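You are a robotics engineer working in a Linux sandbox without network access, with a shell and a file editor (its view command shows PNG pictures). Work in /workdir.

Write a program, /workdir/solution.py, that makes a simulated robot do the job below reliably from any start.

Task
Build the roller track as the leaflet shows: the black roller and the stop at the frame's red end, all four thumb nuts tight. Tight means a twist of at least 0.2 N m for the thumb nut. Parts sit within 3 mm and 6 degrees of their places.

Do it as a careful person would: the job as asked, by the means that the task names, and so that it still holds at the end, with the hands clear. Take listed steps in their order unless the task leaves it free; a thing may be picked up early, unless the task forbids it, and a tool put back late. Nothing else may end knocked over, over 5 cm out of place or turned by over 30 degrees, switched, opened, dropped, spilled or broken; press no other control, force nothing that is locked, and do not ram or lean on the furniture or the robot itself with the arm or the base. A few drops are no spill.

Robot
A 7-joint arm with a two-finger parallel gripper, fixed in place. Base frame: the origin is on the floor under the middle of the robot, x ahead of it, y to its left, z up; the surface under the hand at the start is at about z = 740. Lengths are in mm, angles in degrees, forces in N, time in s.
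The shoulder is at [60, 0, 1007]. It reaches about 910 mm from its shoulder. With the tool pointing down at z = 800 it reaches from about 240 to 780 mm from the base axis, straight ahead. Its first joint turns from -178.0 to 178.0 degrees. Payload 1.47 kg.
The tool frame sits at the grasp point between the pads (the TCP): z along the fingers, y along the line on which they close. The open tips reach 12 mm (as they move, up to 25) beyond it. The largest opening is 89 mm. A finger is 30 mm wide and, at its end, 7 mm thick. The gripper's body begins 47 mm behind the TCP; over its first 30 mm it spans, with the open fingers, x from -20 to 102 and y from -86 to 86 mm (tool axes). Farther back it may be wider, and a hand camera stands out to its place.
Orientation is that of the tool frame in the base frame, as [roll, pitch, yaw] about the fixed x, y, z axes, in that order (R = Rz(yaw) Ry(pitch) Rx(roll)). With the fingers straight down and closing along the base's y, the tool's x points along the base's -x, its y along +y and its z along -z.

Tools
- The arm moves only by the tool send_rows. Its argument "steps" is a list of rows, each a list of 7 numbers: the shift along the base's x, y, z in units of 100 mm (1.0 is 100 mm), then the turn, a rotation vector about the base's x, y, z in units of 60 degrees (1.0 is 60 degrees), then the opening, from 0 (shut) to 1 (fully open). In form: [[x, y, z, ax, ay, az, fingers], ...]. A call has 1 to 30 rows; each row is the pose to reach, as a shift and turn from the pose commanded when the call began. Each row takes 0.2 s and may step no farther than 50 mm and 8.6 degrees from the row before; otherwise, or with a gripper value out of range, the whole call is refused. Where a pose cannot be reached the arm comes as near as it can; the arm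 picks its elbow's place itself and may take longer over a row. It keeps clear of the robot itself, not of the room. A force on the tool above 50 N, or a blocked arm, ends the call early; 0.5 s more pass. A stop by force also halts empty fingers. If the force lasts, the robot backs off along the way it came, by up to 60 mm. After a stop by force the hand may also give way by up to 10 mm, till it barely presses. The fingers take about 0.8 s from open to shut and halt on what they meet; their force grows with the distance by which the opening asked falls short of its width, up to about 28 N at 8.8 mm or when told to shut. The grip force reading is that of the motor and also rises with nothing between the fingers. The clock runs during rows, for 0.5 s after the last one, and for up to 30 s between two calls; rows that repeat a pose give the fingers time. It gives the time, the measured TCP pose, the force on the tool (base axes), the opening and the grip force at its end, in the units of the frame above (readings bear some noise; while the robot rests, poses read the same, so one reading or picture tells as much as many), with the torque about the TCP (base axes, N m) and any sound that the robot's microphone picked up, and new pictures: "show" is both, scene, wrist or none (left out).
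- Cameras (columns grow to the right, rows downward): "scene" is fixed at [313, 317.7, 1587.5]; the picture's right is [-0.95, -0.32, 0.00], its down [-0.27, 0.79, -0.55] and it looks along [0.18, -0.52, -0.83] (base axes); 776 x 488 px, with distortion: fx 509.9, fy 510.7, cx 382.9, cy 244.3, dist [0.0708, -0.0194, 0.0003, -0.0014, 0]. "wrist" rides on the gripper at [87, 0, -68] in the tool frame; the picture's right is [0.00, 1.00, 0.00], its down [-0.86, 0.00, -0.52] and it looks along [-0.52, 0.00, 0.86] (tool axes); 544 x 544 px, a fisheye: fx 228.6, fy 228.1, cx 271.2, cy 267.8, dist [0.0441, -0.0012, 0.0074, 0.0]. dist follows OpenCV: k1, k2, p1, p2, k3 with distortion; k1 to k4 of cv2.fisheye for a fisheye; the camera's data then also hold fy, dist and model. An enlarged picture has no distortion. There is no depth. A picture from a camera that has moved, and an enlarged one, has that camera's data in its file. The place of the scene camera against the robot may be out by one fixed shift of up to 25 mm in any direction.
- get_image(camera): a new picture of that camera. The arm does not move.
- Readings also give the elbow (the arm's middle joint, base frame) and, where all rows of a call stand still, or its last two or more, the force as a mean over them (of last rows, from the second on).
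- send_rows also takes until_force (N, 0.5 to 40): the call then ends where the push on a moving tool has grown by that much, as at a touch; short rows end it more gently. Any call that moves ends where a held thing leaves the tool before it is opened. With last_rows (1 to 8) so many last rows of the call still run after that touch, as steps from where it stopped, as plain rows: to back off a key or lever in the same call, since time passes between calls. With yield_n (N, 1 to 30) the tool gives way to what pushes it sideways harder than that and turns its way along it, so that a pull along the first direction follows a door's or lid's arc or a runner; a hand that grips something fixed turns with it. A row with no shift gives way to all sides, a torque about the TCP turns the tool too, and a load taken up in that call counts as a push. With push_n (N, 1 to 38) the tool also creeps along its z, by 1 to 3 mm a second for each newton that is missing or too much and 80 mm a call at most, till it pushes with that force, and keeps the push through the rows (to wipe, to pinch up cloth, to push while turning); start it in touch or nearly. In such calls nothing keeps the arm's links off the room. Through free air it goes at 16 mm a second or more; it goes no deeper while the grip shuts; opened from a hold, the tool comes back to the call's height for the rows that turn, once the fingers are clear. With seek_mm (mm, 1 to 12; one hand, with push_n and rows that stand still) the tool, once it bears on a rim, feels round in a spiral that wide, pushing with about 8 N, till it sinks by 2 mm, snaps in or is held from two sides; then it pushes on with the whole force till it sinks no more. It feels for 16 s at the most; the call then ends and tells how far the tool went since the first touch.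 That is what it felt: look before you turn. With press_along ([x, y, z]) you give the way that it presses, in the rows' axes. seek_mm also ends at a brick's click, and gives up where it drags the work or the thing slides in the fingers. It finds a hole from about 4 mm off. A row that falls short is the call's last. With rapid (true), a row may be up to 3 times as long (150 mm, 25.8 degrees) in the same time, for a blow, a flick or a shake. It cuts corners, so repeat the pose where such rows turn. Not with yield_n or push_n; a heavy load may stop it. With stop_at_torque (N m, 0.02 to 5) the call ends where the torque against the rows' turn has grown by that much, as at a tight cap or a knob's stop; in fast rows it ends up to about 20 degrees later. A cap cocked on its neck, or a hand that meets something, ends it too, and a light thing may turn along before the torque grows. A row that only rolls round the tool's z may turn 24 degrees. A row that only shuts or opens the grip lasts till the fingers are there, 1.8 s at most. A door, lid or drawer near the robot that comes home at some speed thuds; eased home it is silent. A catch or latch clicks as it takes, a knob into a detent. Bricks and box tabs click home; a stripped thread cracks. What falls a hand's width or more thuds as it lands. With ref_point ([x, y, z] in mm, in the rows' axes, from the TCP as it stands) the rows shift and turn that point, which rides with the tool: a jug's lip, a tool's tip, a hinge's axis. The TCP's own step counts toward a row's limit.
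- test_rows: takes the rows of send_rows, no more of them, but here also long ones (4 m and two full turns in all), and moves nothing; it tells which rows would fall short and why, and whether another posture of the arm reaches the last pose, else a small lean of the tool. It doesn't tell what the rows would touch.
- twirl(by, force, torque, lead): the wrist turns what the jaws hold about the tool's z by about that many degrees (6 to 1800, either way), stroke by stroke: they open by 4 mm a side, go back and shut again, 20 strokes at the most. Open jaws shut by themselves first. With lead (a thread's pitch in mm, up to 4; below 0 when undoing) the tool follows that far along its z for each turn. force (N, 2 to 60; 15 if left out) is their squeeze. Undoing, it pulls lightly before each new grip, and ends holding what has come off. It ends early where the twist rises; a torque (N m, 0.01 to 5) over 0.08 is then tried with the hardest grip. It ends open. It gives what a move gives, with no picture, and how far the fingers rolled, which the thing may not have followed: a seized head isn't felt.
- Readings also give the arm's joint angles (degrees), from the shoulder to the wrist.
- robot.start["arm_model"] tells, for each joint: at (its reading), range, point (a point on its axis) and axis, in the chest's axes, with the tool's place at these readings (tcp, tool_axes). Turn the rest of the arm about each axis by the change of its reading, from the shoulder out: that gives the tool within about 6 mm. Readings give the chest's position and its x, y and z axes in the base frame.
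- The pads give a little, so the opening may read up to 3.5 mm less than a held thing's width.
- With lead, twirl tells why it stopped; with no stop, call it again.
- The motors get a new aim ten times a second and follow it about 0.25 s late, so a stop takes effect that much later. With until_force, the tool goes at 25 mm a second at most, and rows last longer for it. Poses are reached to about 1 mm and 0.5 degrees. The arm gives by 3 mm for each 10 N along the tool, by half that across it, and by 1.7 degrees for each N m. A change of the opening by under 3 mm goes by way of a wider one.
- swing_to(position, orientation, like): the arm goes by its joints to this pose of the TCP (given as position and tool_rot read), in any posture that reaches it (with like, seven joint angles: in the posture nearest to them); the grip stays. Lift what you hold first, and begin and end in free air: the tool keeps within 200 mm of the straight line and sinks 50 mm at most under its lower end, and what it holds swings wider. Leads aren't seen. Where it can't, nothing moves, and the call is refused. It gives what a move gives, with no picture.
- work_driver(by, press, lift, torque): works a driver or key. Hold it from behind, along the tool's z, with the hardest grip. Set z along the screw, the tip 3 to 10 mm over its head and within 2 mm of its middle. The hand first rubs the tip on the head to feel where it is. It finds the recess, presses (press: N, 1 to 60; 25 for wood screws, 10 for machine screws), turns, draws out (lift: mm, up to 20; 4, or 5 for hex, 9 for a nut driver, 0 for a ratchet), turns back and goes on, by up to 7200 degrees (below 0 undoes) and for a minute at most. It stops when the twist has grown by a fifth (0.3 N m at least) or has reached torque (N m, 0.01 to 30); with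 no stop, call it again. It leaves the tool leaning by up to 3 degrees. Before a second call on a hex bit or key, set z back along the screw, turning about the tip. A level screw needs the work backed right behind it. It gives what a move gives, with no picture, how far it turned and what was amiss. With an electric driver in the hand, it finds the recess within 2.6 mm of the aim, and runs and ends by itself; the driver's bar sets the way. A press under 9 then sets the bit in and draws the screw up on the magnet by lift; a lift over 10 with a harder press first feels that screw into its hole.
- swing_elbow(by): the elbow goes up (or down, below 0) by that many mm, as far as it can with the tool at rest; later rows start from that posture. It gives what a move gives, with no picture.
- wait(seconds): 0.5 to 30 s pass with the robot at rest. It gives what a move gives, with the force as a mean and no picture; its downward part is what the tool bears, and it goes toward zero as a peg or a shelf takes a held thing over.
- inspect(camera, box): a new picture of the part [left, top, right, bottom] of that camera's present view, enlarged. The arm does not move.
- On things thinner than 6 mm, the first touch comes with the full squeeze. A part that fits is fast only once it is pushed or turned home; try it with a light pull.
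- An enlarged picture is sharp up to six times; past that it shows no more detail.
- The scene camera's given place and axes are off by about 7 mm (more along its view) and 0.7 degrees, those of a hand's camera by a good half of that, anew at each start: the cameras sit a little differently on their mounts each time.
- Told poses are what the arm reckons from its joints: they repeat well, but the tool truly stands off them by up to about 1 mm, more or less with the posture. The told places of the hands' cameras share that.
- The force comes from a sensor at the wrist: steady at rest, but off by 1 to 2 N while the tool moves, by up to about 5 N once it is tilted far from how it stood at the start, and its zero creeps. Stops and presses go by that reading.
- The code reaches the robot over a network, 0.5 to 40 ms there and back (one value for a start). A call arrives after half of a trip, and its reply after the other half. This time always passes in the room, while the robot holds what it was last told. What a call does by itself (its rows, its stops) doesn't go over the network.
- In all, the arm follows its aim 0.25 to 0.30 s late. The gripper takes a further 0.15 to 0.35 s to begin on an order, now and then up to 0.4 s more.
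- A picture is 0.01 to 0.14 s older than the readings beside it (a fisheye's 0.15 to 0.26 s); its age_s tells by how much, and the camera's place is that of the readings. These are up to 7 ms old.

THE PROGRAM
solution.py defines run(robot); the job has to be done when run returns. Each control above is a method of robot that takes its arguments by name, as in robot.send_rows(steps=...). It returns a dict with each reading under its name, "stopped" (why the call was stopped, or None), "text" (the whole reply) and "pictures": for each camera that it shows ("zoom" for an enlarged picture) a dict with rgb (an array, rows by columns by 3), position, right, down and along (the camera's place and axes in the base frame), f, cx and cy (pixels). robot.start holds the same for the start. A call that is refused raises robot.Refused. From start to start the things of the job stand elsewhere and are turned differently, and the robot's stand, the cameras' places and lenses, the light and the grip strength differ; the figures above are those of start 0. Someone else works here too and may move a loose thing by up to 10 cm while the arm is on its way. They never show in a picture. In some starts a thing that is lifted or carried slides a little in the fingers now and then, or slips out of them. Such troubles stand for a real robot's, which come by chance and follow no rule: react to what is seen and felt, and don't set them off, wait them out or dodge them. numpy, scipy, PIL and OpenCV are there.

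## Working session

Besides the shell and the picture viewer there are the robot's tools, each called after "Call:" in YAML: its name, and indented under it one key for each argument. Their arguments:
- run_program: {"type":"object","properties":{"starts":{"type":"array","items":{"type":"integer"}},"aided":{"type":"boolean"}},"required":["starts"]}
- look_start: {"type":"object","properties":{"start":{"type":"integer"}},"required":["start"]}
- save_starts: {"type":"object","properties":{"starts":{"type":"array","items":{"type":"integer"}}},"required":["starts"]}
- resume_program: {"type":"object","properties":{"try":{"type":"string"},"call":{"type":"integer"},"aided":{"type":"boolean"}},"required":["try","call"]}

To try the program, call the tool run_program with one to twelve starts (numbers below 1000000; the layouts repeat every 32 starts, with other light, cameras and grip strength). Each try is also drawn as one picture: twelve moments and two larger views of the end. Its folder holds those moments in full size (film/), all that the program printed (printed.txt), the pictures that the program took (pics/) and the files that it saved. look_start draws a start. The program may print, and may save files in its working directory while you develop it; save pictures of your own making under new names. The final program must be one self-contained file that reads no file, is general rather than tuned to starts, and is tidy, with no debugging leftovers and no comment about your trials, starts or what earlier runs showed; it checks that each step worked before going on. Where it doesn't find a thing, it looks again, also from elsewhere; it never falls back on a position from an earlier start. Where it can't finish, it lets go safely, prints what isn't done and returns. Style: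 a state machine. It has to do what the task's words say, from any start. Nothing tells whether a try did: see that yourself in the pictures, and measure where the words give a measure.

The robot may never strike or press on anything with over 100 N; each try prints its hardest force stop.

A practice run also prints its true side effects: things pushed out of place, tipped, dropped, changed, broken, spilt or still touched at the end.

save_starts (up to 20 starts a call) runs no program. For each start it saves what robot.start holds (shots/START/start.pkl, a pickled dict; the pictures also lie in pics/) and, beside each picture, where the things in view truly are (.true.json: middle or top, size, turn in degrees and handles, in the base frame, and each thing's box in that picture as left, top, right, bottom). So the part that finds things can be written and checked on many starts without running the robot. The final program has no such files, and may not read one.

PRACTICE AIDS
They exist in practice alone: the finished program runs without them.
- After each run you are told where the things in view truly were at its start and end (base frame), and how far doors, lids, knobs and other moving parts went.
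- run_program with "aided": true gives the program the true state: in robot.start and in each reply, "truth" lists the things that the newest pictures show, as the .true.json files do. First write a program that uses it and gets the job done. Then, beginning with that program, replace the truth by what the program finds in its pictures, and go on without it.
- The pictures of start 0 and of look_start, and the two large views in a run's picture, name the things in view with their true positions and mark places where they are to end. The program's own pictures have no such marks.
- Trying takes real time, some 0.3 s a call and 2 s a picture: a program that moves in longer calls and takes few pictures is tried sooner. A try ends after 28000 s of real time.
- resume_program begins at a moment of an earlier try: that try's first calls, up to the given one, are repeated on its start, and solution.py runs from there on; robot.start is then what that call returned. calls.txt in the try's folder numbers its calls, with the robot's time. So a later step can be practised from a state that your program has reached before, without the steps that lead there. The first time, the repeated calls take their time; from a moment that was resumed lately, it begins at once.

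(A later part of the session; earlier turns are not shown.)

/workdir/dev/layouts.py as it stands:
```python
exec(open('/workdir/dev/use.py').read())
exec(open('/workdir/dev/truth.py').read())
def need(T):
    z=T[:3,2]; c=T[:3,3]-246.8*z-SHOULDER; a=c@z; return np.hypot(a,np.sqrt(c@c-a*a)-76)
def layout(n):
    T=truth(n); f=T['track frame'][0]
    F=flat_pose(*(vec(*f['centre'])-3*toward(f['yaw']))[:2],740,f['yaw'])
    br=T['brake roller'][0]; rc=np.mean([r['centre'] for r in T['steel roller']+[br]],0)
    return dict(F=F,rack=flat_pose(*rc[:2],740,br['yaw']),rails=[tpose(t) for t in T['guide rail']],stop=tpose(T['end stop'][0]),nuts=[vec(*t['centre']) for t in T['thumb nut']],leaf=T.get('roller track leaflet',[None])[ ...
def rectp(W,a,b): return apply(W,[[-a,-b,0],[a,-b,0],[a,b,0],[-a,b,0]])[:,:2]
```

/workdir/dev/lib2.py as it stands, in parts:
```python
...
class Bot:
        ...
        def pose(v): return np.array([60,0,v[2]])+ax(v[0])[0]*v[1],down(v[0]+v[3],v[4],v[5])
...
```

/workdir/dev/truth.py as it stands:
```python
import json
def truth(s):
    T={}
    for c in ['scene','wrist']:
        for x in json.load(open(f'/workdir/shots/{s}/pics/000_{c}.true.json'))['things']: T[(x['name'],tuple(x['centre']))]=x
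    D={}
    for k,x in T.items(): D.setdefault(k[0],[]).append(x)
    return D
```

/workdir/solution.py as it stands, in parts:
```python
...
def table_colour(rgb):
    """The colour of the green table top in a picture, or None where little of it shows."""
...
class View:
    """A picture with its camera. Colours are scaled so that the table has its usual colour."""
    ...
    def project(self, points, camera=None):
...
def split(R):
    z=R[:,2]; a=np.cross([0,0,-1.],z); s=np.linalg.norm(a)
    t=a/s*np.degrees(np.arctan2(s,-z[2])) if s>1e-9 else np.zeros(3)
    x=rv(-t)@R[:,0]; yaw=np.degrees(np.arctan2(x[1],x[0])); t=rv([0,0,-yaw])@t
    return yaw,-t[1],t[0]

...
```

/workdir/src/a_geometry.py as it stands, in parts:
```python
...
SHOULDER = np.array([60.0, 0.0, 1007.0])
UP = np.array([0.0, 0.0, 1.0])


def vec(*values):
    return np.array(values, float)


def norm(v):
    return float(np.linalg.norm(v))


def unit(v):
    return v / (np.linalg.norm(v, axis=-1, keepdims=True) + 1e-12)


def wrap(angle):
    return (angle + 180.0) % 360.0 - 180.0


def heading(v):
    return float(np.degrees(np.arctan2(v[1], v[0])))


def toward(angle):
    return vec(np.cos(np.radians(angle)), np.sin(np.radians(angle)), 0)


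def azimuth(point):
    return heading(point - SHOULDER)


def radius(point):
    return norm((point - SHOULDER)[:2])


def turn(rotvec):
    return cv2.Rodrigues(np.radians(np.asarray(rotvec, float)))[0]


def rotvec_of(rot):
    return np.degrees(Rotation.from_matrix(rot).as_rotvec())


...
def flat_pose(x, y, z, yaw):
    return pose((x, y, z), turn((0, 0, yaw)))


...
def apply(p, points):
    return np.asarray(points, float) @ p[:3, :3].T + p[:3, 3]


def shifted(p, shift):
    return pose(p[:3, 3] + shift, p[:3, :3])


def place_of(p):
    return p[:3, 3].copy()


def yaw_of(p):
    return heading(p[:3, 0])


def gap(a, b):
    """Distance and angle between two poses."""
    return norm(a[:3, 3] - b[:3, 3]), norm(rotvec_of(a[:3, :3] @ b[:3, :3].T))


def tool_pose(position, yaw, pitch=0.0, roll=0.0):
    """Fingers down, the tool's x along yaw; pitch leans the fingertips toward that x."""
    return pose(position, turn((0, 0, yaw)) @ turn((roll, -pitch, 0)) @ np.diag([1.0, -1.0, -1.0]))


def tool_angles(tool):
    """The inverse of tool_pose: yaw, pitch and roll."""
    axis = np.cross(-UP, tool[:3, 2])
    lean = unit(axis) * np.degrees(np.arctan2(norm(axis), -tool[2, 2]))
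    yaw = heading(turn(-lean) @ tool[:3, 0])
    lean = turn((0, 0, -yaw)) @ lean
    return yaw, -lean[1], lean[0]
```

```bash
cd /workdir; cat > /tmp/a.py <<'E'
exec(open('/workdir/dev/layouts.py').read())
def tp(c,y,p,r): return pose(c,turn((0,0,y))@turn((r,0,0))@turn((0,-p,0))@np.diag([1.,-1,-1]))
for n in range(32):
    L=layout(n); F=L['F']; S=L['stop']
    best=None
    for s in (1,-1):
      y=yaw_of(S)+90*s
      for r in range(-40,41,4):
        for p in range(0,46,5):
          for off in (0,15,30,45):
            c=place_of(S)+[0,0,58]-toward(y)*off
            if need(tp(c,y,p,r))<=642 and need(tp(c+[0,0,15],y,p,r))<=644:
                cost=(max(0,p-15)/25)**2+(off/40)**2+(r/15)**2+p*1e-3
                if best is None or cost<best[0]: best=(round(cost,1),'pitch',p,'off',off,'roll',r)
    out=[]
    for R in L['rails']:
        b=None
        for s in (0,180):
          y=yaw_of(R)+s
          for p in range(0,46,5):
           for r in range(-40,41,4):
            for off in (0,10,20):
              c=place_of(R)+[0,0,31]-toward(y)*off
              if max(need(tp(c+R[:3,1]*k,y,p,r)) for k in (17,-17))<=642:
                cost=(p/25)**2+(off/25)**2+(r/15)**2
                if b is None or cost<b[0]: b=(round(cost,1),p,off,r)
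        out.append(b)
    print(n,'stop',best,'rails',out)
E
python3 /tmp/a.py
```

```text
0 stop (0.8, 'pitch', 30, 'off', 15, 'roll', -8) rails [(0.0, 0, 0, 0), (0.0, 5, 0, 0)]
1 stop (0.8, 'pitch', 30, 'off', 15, 'roll', -8) rails [(0.0, 0, 0, 0), (0.0, 0, 0, 0)]
2 stop (1.0, 'pitch', 25, 'off', 15, 'roll', -12) rails [(0.0, 0, 0, 0), (0.0, 0, 0, 0)]
3 stop (7.2, 'pitch', 25, 'off', 45, 'roll', -36) rails [(0.0, 0, 0, 0), (1.6, 25, 0, -12)]
4 stop (5.8, 'pitch', 10, 'off', 0, 'roll', 36) rails [(0.0, 0, 0, 0), (0.4, 10, 0, -8)]
5 stop (0.0, 'pitch', 5, 'off', 0, 'roll', 0) rails [(0.0, 0, 0, 0), (0.0, 0, 0, 0)]
6 stop (1.5, 'pitch', 40, 'off', 15, 'roll', -8) rails [(0.0, 0, 0, 0), (0.1, 5, 0, -4)]
7 stop (0.0, 'pitch', 10, 'off', 0, 'roll', 0) rails [(0.0, 0, 0, 0), (0.0, 0, 0, 0)]
8 stop (0.8, 'pitch', 30, 'off', 15, 'roll', -8) rails [(0.0, 0, 0, 0), (0.0, 0, 0, 0)]
9 stop (0.8, 'pitch', 30, 'off', 15, 'roll', -8) rails [(0.0, 0, 0, 0), (0.0, 5, 0, 0)]
10 stop (7.1, 'pitch', 0, 'off', 0, 'roll', -40) rails [(0.1, 5, 0, -4), (1.0, 10, 10, -12)]
11 stop (0.6, 'pitch', 25, 'off', 15, 'roll', -8) rails [(4.2, 30, 10, -24), (0.1, 5, 0, -4)]
12 stop (0.6, 'pitch', 25, 'off', 15, 'roll', -8) rails [(0.0, 0, 0, 0), (0.0, 0, 0, 0)]
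13 stop (2.8, 'pitch', 20, 'off', 15, 'roll', -24) rails [(0.0, 0, 0, 0), (0.2, 10, 0, -4)]
14 stop (1.3, 'pitch', 35, 'off', 30, 'roll', -4) rails [(0.0, 0, 0, 0), (0.0, 0, 0, 0)]
15 stop (0.0, 'pitch', 0, 'off', 0, 'roll', 0) rails [(0.0, 0, 0, 0), (0.0, 0, 0, 0)]
16 stop (0.1, 'pitch', 20, 'off', 0, 'roll', 0) rails [(0.0, 0, 0, 0), (0.0, 0, 0, 0)]
17 stop (0.3, 'pitch', 25, 'off', 0, 'roll', -4) rails [(0.0, 0, 0, 0), (0.0, 5, 0, 0)]
18 stop (0.0, 'pitch', 0, 'off', 0, 'roll', 0) rails [(0.1, 5, 0, -4), (0.0, 0, 0, 0)]
19 stop (3.8, 'pitch', 35, 'off', 30, 'roll', -24) rails [(0.0, 0, 0, 0), (0.4, 10, 0, -8)]
20 stop (3.3, 'pitch', 25, 'off', 30, 'roll', -24) rails [(0.0, 0, 0, 0), (0.4, 10, 0, -8)]
21 stop (2.6, 'pitch', 0, 'off', 0, 'roll', 24) rails [(0.0, 0, 0, 0), (0.1, 5, 0, -4)]
22 stop (0.1, 'pitch', 20, 'off', 0, 'roll', -4) rails [(0.0, 0, 0, 0), (0.0, 0, 0, 0)]
23 stop (2.9, 'pitch', 25, 'off', 15, 'roll', -24) rails [(0.6, 15, 10, -4), (1.1, 20, 10, -8)]
24 stop (1.9, 'pitch', 40, 'off', 30, 'roll', -8) rails [(0.0, 0, 0, 0), (0.0, 5, 0, 0)]
25 stop (0.0, 'pitch', 5, 'off', 0, 'roll', 0) rails [(0.0, 0, 0, 0), (0.0, 0, 0, 0)]
26 stop (0.5, 'pitch', 25, 'off', 0, 'roll', -8) rails [(0.0, 0, 0, 0), (0.0, 5, 0, 0)]
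27 stop (0.1, 'pitch', 20, 'off', 0, 'roll', -4) rails [(0.0, 0, 0, 0), (0.0, 5, 0, 0)]
28 stop (0.1, 'pitch', 20, 'off', 0, 'roll', -4) rails [(0.0, 0, 0, 0), (0.0, 5, 0, 0)]
29 stop (5.9, 'pitch', 20, 'off', 45, 'roll', -32) rails [(0.0, 0, 0, 0), (0.4, 10, 10, -4)]
30 stop (0.5, 'pitch', 25, 'off', 0, 'roll', -8) rails [(0.0, 0, 0, 0), (0.0, 0, 0, 0)]
31 stop (1.3, 'pitch', 20, 'off', 15, 'roll', -16) rails [(0.0, 0, 0, 0), (0.0, 5, 0, 0)]
```

```bash
cd /workdir; python3 - <<'E'
import re
s=open('src/a_geometry.py').read()
s=s[:s.index('def tool_pose')]+'''def tool_pose(position, yaw, pitch=0.0, roll=0.0):
    """Fingers down, the tool's x along yaw; pitch leans the fingertips toward that x, roll across it."""
    lean = turn((roll, 0, 0)) @ turn((0, -pitch, 0))
    return pose(position, turn((0, 0, yaw)) @ lean @ np.diag([1.0, -1.0, -1.0]))


def tool_angles(tool):
    """The inverse of tool_pose: yaw, pitch and roll."""
    yaw = heading(tool[:3, 1]) + 90
    lean = turn((0, 0, -yaw)) @ tool[:3, :3]
    return wrap(yaw), np.degrees(np.arcsin(lean[0, 2])), -np.degrees(np.arcsin(lean[2, 1]))


def stretch(tool):
    """How far from the shoulder the arm has to reach for a tool pose."""
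    wrist = place_of(tool) - WRIST_LENGTH * tool[:3, 2] - SHOULDER
    along = wrist @ tool[:3, 2]
    return float(np.hypot(along, np.sqrt(max(wrist @ wrist - along ** 2, 0)) - WRIST_OFFSET))


def wrist_turn(tool):
    """The last joint's angle, near enough: zero with the camera pointing away from the robot."""
    return wrap(azimuth(place_of(tool) - WRIST_LENGTH * tool[:3, 2]) - tool_angles(tool)[0])


def reachable(tool, margin=0.0):
    return stretch(tool) <= FULL_STRETCH - margin and abs(wrist_turn(tool)) <= WRIST_RANGE - margin


def drawn_in(tool):
    """The nearest pose toward the robot that the arm reaches."""
    while stretch(tool) > FULL_STRETCH - 1:
        tool = shifted(tool, -2 * toward(azimuth(place_of(tool))))
    return tool


def retreat(tool, distance):
    return shifted(tool, -distance * tool[:3, 2])


def straight(start, end, step=45.0, angle=7.5):
    """Poses along the straight line from one pose to another."""
    shift, rotvec = place_of(end) - place_of(start), rotvec_of(end[:3, :3] @ start[:3, :3].T)
    count = int(max(1, np.ceil(norm(shift) / step), np.ceil(norm(rotvec) / angle)))
    return [pose(place_of(start) + shift * k / count, turn(rotvec * k / count) @ start[:3, :3])
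            for k in range(1, count + 1)]


def curved(start, end):
    """Poses along a curve round the robot that keeps within the arm's reach and the wrist's range."""
    def polar(tool):
        point, (yaw, pitch, roll) = place_of(tool), tool_angles(tool)
        return vec(azimuth(point), radius(point), point[2], wrap(yaw - azimuth(point)), pitch, roll)

    def between(share):
        around, out, z, yaw, pitch, roll = first + share * (last - first)
        return drawn_in(tool_pose(SHOULDER * (1, 1, 0) + out * toward(around) + z * UP, around + yaw, pitch, roll))

    first, last = polar(start), polar(end)
    for count in range(1, 200):
        poses = [start] + [between(k / count) for k in range(1, count)] + [end]
        if all(gap(a, b)[0] < 47 and gap(a, b)[1] < 7.8 for a, b in zip(poses, poses[1:])):
            break
    return poses[1:]


'''
s=s.replace("UP = np.array([0.0, 0.0, 1.0])\n","UP = np.array([0.0, 0.0, 1.0])\nWRIST_LENGTH, WRIST_OFFSET = 246.8, 76.0\nFULL_STRETCH, WRIST_RANGE = 645.0, 165.0\n")
open('src/a_geometry.py','w').write(s)
E
cat > src/e_arm.py <<'E'
# --------------------------------------------------------------------------------------
# The arm and its camera.
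# --------------------------------------------------------------------------------------
FULL_OPENING = 89.0


class Setback(Exception):
    """A step went otherwise than planned."""


class Arm:
    def __init__(self, robot):
        self.robot = robot
        self.read(robot.start)
        self.aim, self.opening = self.tool, self.width

    def read(self, reply):
        self.reply = reply
        self.tool = pose(reply["position"], Rotation.from_euler("xyz", reply["tool_rot"], degrees=True).as_matrix())
        self.width = reply["width"]
        self.force, self.torque = vec(*reply.get("mean force", reply["contact_force"])), vec(*reply["torque"])

    def send(self, poses, rest=0, **options):
        """Runs through the poses and rests for some rows; False where the robot ended the move early."""
        poses = list(poses) + [poses[-1]] * rest
        while poses:
            rows, last = [], np.zeros(3)
            for goal in poses[:30]:
                rotvec = rotvec_of(goal[:3, :3] @ self.aim[:3, :3].T)
                last = min(rotvec, rotvec - 360 * unit(rotvec), key=lambda v: norm(v - last))
                rows.append([*(goal[:3, 3] - self.aim[:3, 3]) / 100, *last / 60, self.opening / FULL_OPENING])
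            self.read(self.robot.send_rows(steps=np.array(rows).tolist(), **options))
            self.aim, poses = goal, poses[30:]
            distance, angle = gap(self.tool, self.aim)
            if self.reply["stopped"] or distance > 6 or angle > 3:
                self.aim = self.tool
                return False
        return True

    def line(self, goal, step=45.0, **options):
        return self.send(straight(self.aim, goal, step), **options)

    def grip(self, opening):
        self.opening = float(np.clip(opening, 0, FULL_OPENING))
        return self.send([self.aim])
E
cat > dev/exp.py <<'E'
import pickle,os,time
np.set_printoptions(precision=2,suppress=True,linewidth=250)
LOG=open('log.txt','w')
def P(*a): print(*a,file=LOG,flush=True)
START=int(os.getcwd().split('start')[-1]) if 'start' in os.getcwd() else -1
def say(a,tag):
    l=a.reply; P(tag,'t',l['time'],place_of(a.tool),np.array(tool_angles(a.tool)),'e',place_of(a.tool)-place_of(a.aim),rotvec_of(a.tool[:3,:3]@a.aim[:3,:3].T),'F',a.force,'T',a.torque,'w',a.width,l['grip_force'],'q',np.round(l['joint angles']),(l['stopped'] or '')[:70])
PICS=[]
def pic(a,tag):
    r=a.robot.get_image(camera='wrist'); PICS.append((tag,r['pictures']['wrist'],place_of(a.tool),a.tool[:3,:3],r.get('truth'),a.width)); return r
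def scene(a,Pt,half=40):
    v=View(a.robot.start['pictures']['scene'],vec(255,255,255)) if 'scene' in a.robot.start['pictures'] else SC; u,w=v.project(Pt)
    r=a.robot.inspect(camera='scene',box=[int(max(0,u-half*1.6)),int(max(0,w-half)),int(min(776,u+half*1.6)),int(min(488,w+half))])
    P('   ',[(t['name'],t['centre'],t['yaw'],t['tilt']) for t in r.get('truth',[]) if norm(np.subtract(t['centre'],Pt))<120])
def save(): pickle.dump((PICS,{}),open('log.pkl','wb'))
def things(r,name): 
    L=[]
    for t in r['truth']:
        if t['name']==name and not any(norm(np.subtract(t['centre'],u['centre']))<3 for u in L): L.append(t)
    return L
def home(a,az,r):
    a.line(pose((*a.aim[:2,3],1110),a.aim[:3,:3]))
    T=tool_pose(vec(60,0,1130)+toward(az)*r,az,25)
    a.read(a.robot.swing_to(position=place_of(T).tolist(),orientation=Rotation.from_matrix(T[:3,:3]).as_euler('xyz',degrees=True).tolist(),like=[az,0,0,100,0,100,0])); a.aim=T
E
cat > /tmp/e1.py <<'E'
def run(robot):
    a=Arm(robot); f=things(robot.start,'track frame')[0]; c=vec(*f['centre'])
    home(a,azimuth(c),radius(c)-90); P(START,os.getcwd())
    st=things(robot.start,'end stop')[0]; sc=vec(*st['centre'][:2],740)
    def choose(c0,yaws,ps,offs,rs,w):
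        return min(((max(0,p-w[0])/25)**2+(o/w[1])**2+(r/15)**2+p*1e-3,y,p,o,r) for y in yaws for p in ps for o in offs for r in rs if reachable(tool_pose(c0-toward(y)*o,y,p,r),3))[1:]
    # stop: the pads' middle, 12 mm beyond the TCP, goes onto the top bar
    def tp(c,y,p,r): return retreat(tool_pose(c,y,p,r),12)
    bar=sc+[0,0,52]
    y,p,o,r=min(((max(0,p-15)/25)**2+(o/40)**2+(r/15)**2+p*1e-3,y,p,o,r) for y in (st['yaw']+90,st['yaw']-90) for p in range(0,46,5) for o in (0,15,30,45) for r in range(-48,49,2) if reachable(tp(bar-toward(y)*o,y,p,r),3))[1:]
    P('stop',y,p,o,r); G=tp(bar-toward(y)*o,y,p,r); a.opening=40
    a.send(curved(a.aim,retreat(G,130)),rest=2); say(a,'look'); pic(a,'stop')
    a.line(retreat(G,45),rest=2); pic(a,'stop'); a.line(G,step=8,until_force=6); say(a,'at'); scene(a,bar)
    a.grip(0); say(a,'grip'); scene(a,bar); pic(a,'grip')
    for d in (8,16,30,60):
        a.line(retreat(G,d),step=4,rest=1); say(a,'lift'); scene(a,bar)
    pic(a,'held')
    F=flat_pose(*(c-3*toward(f['yaw']))[:2],740,f['yaw']); yo=min((f['yaw']+90,f['yaw']-90),key=lambda v:abs(wrap(v-azimuth(c))))
    H=tp(apply(F,(154,0,75+30))-toward(yo)*o,yo,p,0)
    a.line(drawn_in(pose((*a.aim[:2,3],880),a.aim[:3,:3]))); a.send(curved(a.aim,drawn_in(shifted(H,UP*25)))); a.line(H,rest=2); say(a,'hover'); pic(a,'hover'); scene(a,place_of(H))
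    # how small steps are followed
    for d in ([.5,0,0],)*4+([-.5,0,0],)*4+([0,.5,0],)*4+([0,-.5,0],)*4+([0,0,-3],)*3:
        a.line(shifted(a.aim,d)); say(a,str(d))
    a.line(shifted(H,-UP*36),step=2,until_force=8); say(a,'in'); a.grip(25); a.line(drawn_in(shifted(H,UP*40)),rest=2); scene(a,place_of(H))
    # far rail
    g=max(things(robot.start,'guide rail'),key=lambda g:radius(vec(*g['centre']))); R=flat_pose(*g['centre'][:2],740,g['yaw'])
    a.send(curved(a.aim,drawn_in(tool_pose(place_of(R)+UP*160,azimuth(place_of(R)),25))),rest=2); rr=pic(a,'rail')
    v=View(rr['pictures']['wrist'],table_colour(rr['pictures']['wrist']['rgb']))
    lip=apply(R,(0,-17,13))
    y,p,o,r=min(((p/25)**2+(o/25)**2+(r/15)**2,y,p,o,r) for y in (g['yaw'],g['yaw']+180) for p in range(0,46,5) for o in (0,10,20) for r in range(-48,49,2) if reachable(retreat(tool_pose(lip-toward(y)*o,y,p,r),18),3))[1:]
    P('rail',y,p,o,r); G=retreat(tool_pose(lip-toward(y)*o,y,p,r),18)
    low=min(apply(G,(x,s*9,25))[2] for x in (-15,15) for s in (-1,1)); G=shifted(G,UP*(745.5-low)); P('raised',745.5-low)
    a.opening=20; a.send(curved(a.aim,retreat(G,90)),rest=2); pic(a,'rail'); a.line(retreat(G,30)); a.line(G,step=6,until_force=6); say(a,'at'); scene(a,lip,60)
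    a.grip(0); say(a,'grip'); scene(a,lip,60); pic(a,'grip')
    for d in (10,25,70):
        a.line(drawn_in(shifted(G,UP*d)),step=5,rest=1); say(a,'lift'); scene(a,lip,60)
    pic(a,'held')
    H=tool_pose(apply(F,(0,0,170)),y,p,0); a.send(curved(a.aim,H),rest=2); say(a,'level'); pic(a,'held'); scene(a,place_of(H),60)
    save()
E
cat src/*.py dev/exp.py /tmp/e1.py > solution.py; python3 -c "
exec(open('dev/use.py').read())
for a in ((10,20,30),(-170,5,-35),(100,45,10)): print(tool_angles(tool_pose((0,0,0),*a)))"
```

```text
(10.0, np.float64(19.999999999999996), np.float64(29.999999999999996))
(-170.0, np.float64(4.999999999999995), np.float64(-35.0))
(100.0, np.float64(45.0), np.float64(10.0))
```

Call:
run_program:
  starts: [4,10,3,11]
  aided: true

```text
start 4: the program ran to its end; ended at 64 s after 68 calls; force stops 0; side effects: track rail is still touched; picture: runs/009_start4/film.png
truly, at the start (base frame, mm): track frame middle [542.0, -302.0, 773.0], turned -91.0 degrees; steel roller middle [363.0, 20.0, 763.0], turned -5.0 degrees; steel roller middle [416.0, 15.0, 763.0], turned -5.0 degrees; steel roller middle [521.0, 5.0, 763.0], turned -5.0 degrees; steel roller middle [574.0, 0.0, 763.0], turned -5.0 degrees; steel roller middle [627.0, -5.0, 763.0], turned -5.0 degrees; steel roller middle [680.0, -10.0, 763.0], turned -5.0 degrees; brake roller middle [469.0, 10.0, 763.0], turned -5.0 degrees; end stop middle [482.0, -729.0, 774.0], turned -62.0 degrees; guide rail middle [456.0, -565.0, 750.0], turned 3.0 degrees; guide rail middle [455.0, -635.0, 750.0], turned 1.0 degrees; thumb nut middle [352.0, -200.0, 755.0], turned 146.0 degrees; thumb nut middle [312.0, -280.0, 755.0], turned -20.0 degrees; thumb nut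 middle [382.0, -336.0, 755.0], turned 102.0 degrees; thumb nut middle [366.0, -454.0, 755.0], turned 63.0 degrees
truly, at the end (base frame, mm): track frame middle [542.0, -302.0, 773.0], turned -91.0 degrees; steel roller middle [363.0, 20.0, 763.0], turned -5.0 degrees; steel roller middle [416.0, 15.0, 763.0], turned -5.0 degrees; steel roller middle [521.0, 5.0, 763.0], turned -5.0 degrees; steel roller middle [574.0, 0.0, 763.0], turned -5.0 degrees; steel roller middle [627.0, -5.0, 763.0], turned -5.0 degrees; steel roller middle [680.0, -10.0, 763.0], turned -5.0 degrees; brake roller middle [469.0, 10.0, 763.0], turned -5.0 degrees; end stop middle [541.0, -453.0, 797.0], turned 89.0 degrees; guide rail middle [456.0, -565.0, 750.0], turned 3.0 degrees; guide rail middle [544.0, -281.0, 887.0], turned 1.0 degrees; thumb nut middle [352.0, -200.0, 755.0], turned 146.0 degrees; thumb nut middle [366.0, -454.0, 755.0], turned 63.0 degrees; roller track leaflet middle [788.0, -329.0, 873.0], turned -92.0 degrees; roller rack middle [521.0, 5.0, 755.0], turned -5.0 degrees

start 10: the program ran to its end; ended at 65 s after 68 calls; force stops 0; side effects: track rail is still touched; picture: runs/009_start10/film.png
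truly, at the start (base frame, mm): track frame middle [429.0, -363.0, 773.0], turned 94.0 degrees; steel roller middle [267.0, -61.0, 763.0], turned -2.0 degrees; steel roller middle [320.0, -63.0, 763.0], turned -2.0 degrees; steel roller middle [426.0, -67.0, 763.0], turned -2.0 degrees; steel roller middle [479.0, -68.0, 763.0], turned -2.0 degrees; steel roller middle [532.0, -70.0, 763.0], turned -2.0 degrees; steel roller middle [585.0, -72.0, 763.0], turned -2.0 degrees; brake roller middle [373.0, -65.0, 763.0], turned -2.0 degrees; end stop middle [386.0, -782.0, 774.0], turned -65.0 degrees; guide rail middle [426.0, -621.0, 750.0], turned -3.0 degrees; guide rail middle [405.0, -686.0, 750.0], turned 0.0 degrees; thumb nut middle [270.0, -333.0, 755.0], turned -81.0 degrees; thumb nut middle [270.0, -238.0, 755.0], turned -29.0 degrees; thumb nut middle [250.0, -400.0, 755.0], turned -161.0 degrees; thumb nut middle [234.0, -482.0, 755.0], turned -32.0 degrees; roller rack middle [425.0, -66.0, 755.0], turned -2.0 degrees
truly, at the end (base frame, mm): track frame middle [429.0, -363.0, 773.0], turned 94.0 degrees; steel roller middle [267.0, -61.0, 763.0], turned -2.0 degrees; steel roller middle [320.0, -63.0, 763.0], turned -2.0 degrees; steel roller middle [426.0, -67.0, 763.0], turned -2.0 degrees; steel roller middle [479.0, -68.0, 763.0], turned -2.0 degrees; steel roller middle [532.0, -70.0, 763.0], turned -2.0 degrees; steel roller middle [585.0, -72.0, 763.0], turned -2.0 degrees; brake roller middle [373.0, -65.0, 763.0], turned -2.0 degrees; end stop middle [419.0, -213.0, 797.0], turned 94.0 degrees; guide rail middle [426.0, -621.0, 750.0], turned -3.0 degrees; guide rail middle [433.0, -349.0, 886.0], turned 0.0 degrees; thumb nut middle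 [270.0, -333.0, 755.0], turned -81.0 degrees; thumb nut middle [270.0, -238.0, 755.0], turned -29.0 degrees; thumb nut middle [250.0, -400.0, 755.0], turned -161.0 degrees; thumb nut middle [234.0, -482.0, 755.0], turned -32.0 degrees; roller rack middle [425.0, -66.0, 755.0], turned -2.0 degrees

start 3: the program ran to its end; ended at 64 s after 68 calls; force stops 0; side effects: track rail is still touched; picture: runs/009_start3/film.png
truly, at the start (base frame, mm): track frame middle [384.0, 507.0, 773.0], turned -179.0 degrees; steel roller middle [23.0, 325.0, 763.0], turned 87.0 degrees; steel roller middle [26.0, 378.0, 763.0], turned 87.0 degrees; steel roller middle [31.0, 484.0, 763.0], turned 87.0 degrees; steel roller middle [34.0, 537.0, 763.0], turned 87.0 degrees; steel roller middle [36.0, 590.0, 763.0], turned 87.0 degrees; steel roller middle [39.0, 643.0, 763.0], turned 87.0 degrees; brake roller middle [28.0, 431.0, 763.0], turned 87.0 degrees; end stop middle [761.0, 528.0, 774.0], turned 7.0 degrees; guide rail middle [605.0, 428.0, 750.0], turned 88.0 degrees; guide rail middle [687.0, 487.0, 750.0], turned 90.0 degrees; thumb nut middle [314.0, 306.0, 755.0], turned -173.0 degrees; thumb nut middle [405.0, 329.0, 755.0], turned -36.0 degrees; thumb nut middle [506.0, 354.0, 755.0], turned -174.0 degrees; thumb nut middle [458.0, 338.0, 755.0], turned -91.0 degrees; roller rack middle [31.0, 483.0, 755.0], turned 87.0 degrees
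truly, at the end (base frame, mm): track frame middle [384.0, 507.0, 773.0], turned -179.0 degrees; steel roller middle [23.0, 325.0, 763.0], turned 87.0 degrees; steel roller middle [26.0, 378.0, 763.0], turned 87.0 degrees; steel roller middle [31.0, 484.0, 763.0], turned 87.0 degrees; steel roller middle [34.0, 537.0, 763.0], turned 87.0 degrees; steel roller middle [36.0, 590.0, 763.0], turned 87.0 degrees; steel roller middle [39.0, 643.0, 763.0], turned 87.0 degrees; brake roller middle [28.0, 431.0, 763.0], turned 87.0 degrees; end stop middle [233.0, 505.0, 797.0], turned 1.0 degrees; guide rail middle [605.0, 428.0, 750.0], turned 88.0 degrees; guide rail middle [370.0, 521.0, 884.0], turned 90.0 degrees; thumb nut middle [314.0, 306.0, 755.0], turned -173.0 degrees; thumb nut middle [405.0, 329.0, 755.0], turned -36.0 degrees; thumb nut middle [506.0, 354.0, 755.0], turned -174.0 degrees; thumb nut middle [458.0, 338.0, 755.0], turned -91.0 degrees; roller track leaflet middle [419.0, 779.0, 873.0], turned 6.0 degrees

start 11: the program ran to its end; ended at 65 s after 68 calls; force stops 0; side effects: none; picture: runs/009_start11/film.png
truly, at the start (base frame, mm): track frame middle [342.0, 546.0, 773.0], turned -1.0 degrees; steel roller middle [25.0, 314.0, 763.0], turned 84.0 degrees; steel roller middle [30.0, 366.0, 763.0], turned 84.0 degrees; steel roller middle [41.0, 472.0, 763.0], turned 84.0 degrees; steel roller middle [47.0, 525.0, 763.0], turned 84.0 degrees; steel roller middle [53.0, 577.0, 763.0], turned 84.0 degrees; steel roller middle [58.0, 630.0, 763.0], turned 84.0 degrees; brake roller middle [36.0, 419.0, 763.0], turned 84.0 degrees; end stop middle [694.0, 500.0, 774.0], turned 0.0 degrees; guide rail middle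 [754.0, 449.0, 750.0], turned 91.0 degrees; guide rail middle [615.0, 464.0, 750.0], turned 88.0 degrees; thumb nut middle [178.0, 310.0, 755.0], turned -19.0 degrees; thumb nut middle [341.0, 350.0, 755.0], turned -70.0 degrees; thumb nut middle [216.0, 379.0, 755.0], turned -108.0 degrees; thumb nut middle [390.0, 278.0, 755.0], turned -45.0 degrees; roller rack middle [41.0, 471.0, 755.0], turned 84.0 degrees
truly, at the end (base frame, mm): track frame middle [342.0, 546.0, 773.0], turned -1.0 degrees; steel roller middle [25.0, 314.0, 763.0], turned 84.0 degrees; steel roller middle [30.0, 366.0, 763.0], turned 84.0 degrees; steel roller middle [41.0, 472.0, 763.0], turned 84.0 degrees; steel roller middle [47.0, 525.0, 763.0], turned 84.0 degrees; steel roller middle [53.0, 577.0, 763.0], turned 84.0 degrees; steel roller middle [58.0, 630.0, 763.0], turned 84.0 degrees; brake roller middle [36.0, 419.0, 763.0], turned 84.0 degrees; end stop middle [493.0, 543.0, 797.0], turned -1.0 degrees; guide rail middle [774.0, 536.0, 750.0], turned 92.0 degrees; guide rail middle [615.0, 464.0, 750.0], turned 88.0 degrees; thumb nut middle [178.0, 310.0, 755.0], turned -19.0 degrees; thumb nut middle [341.0, 350.0, 755.0], turned -70.0 degrees; thumb nut middle [216.0, 379.0, 755.0], turned -108.0 degrees; thumb nut middle [390.0, 278.0, 755.0], turned -45.0 degrees; roller track leaflet middle [302.0, 803.0, 873.0], turned -6.0 degrees
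```

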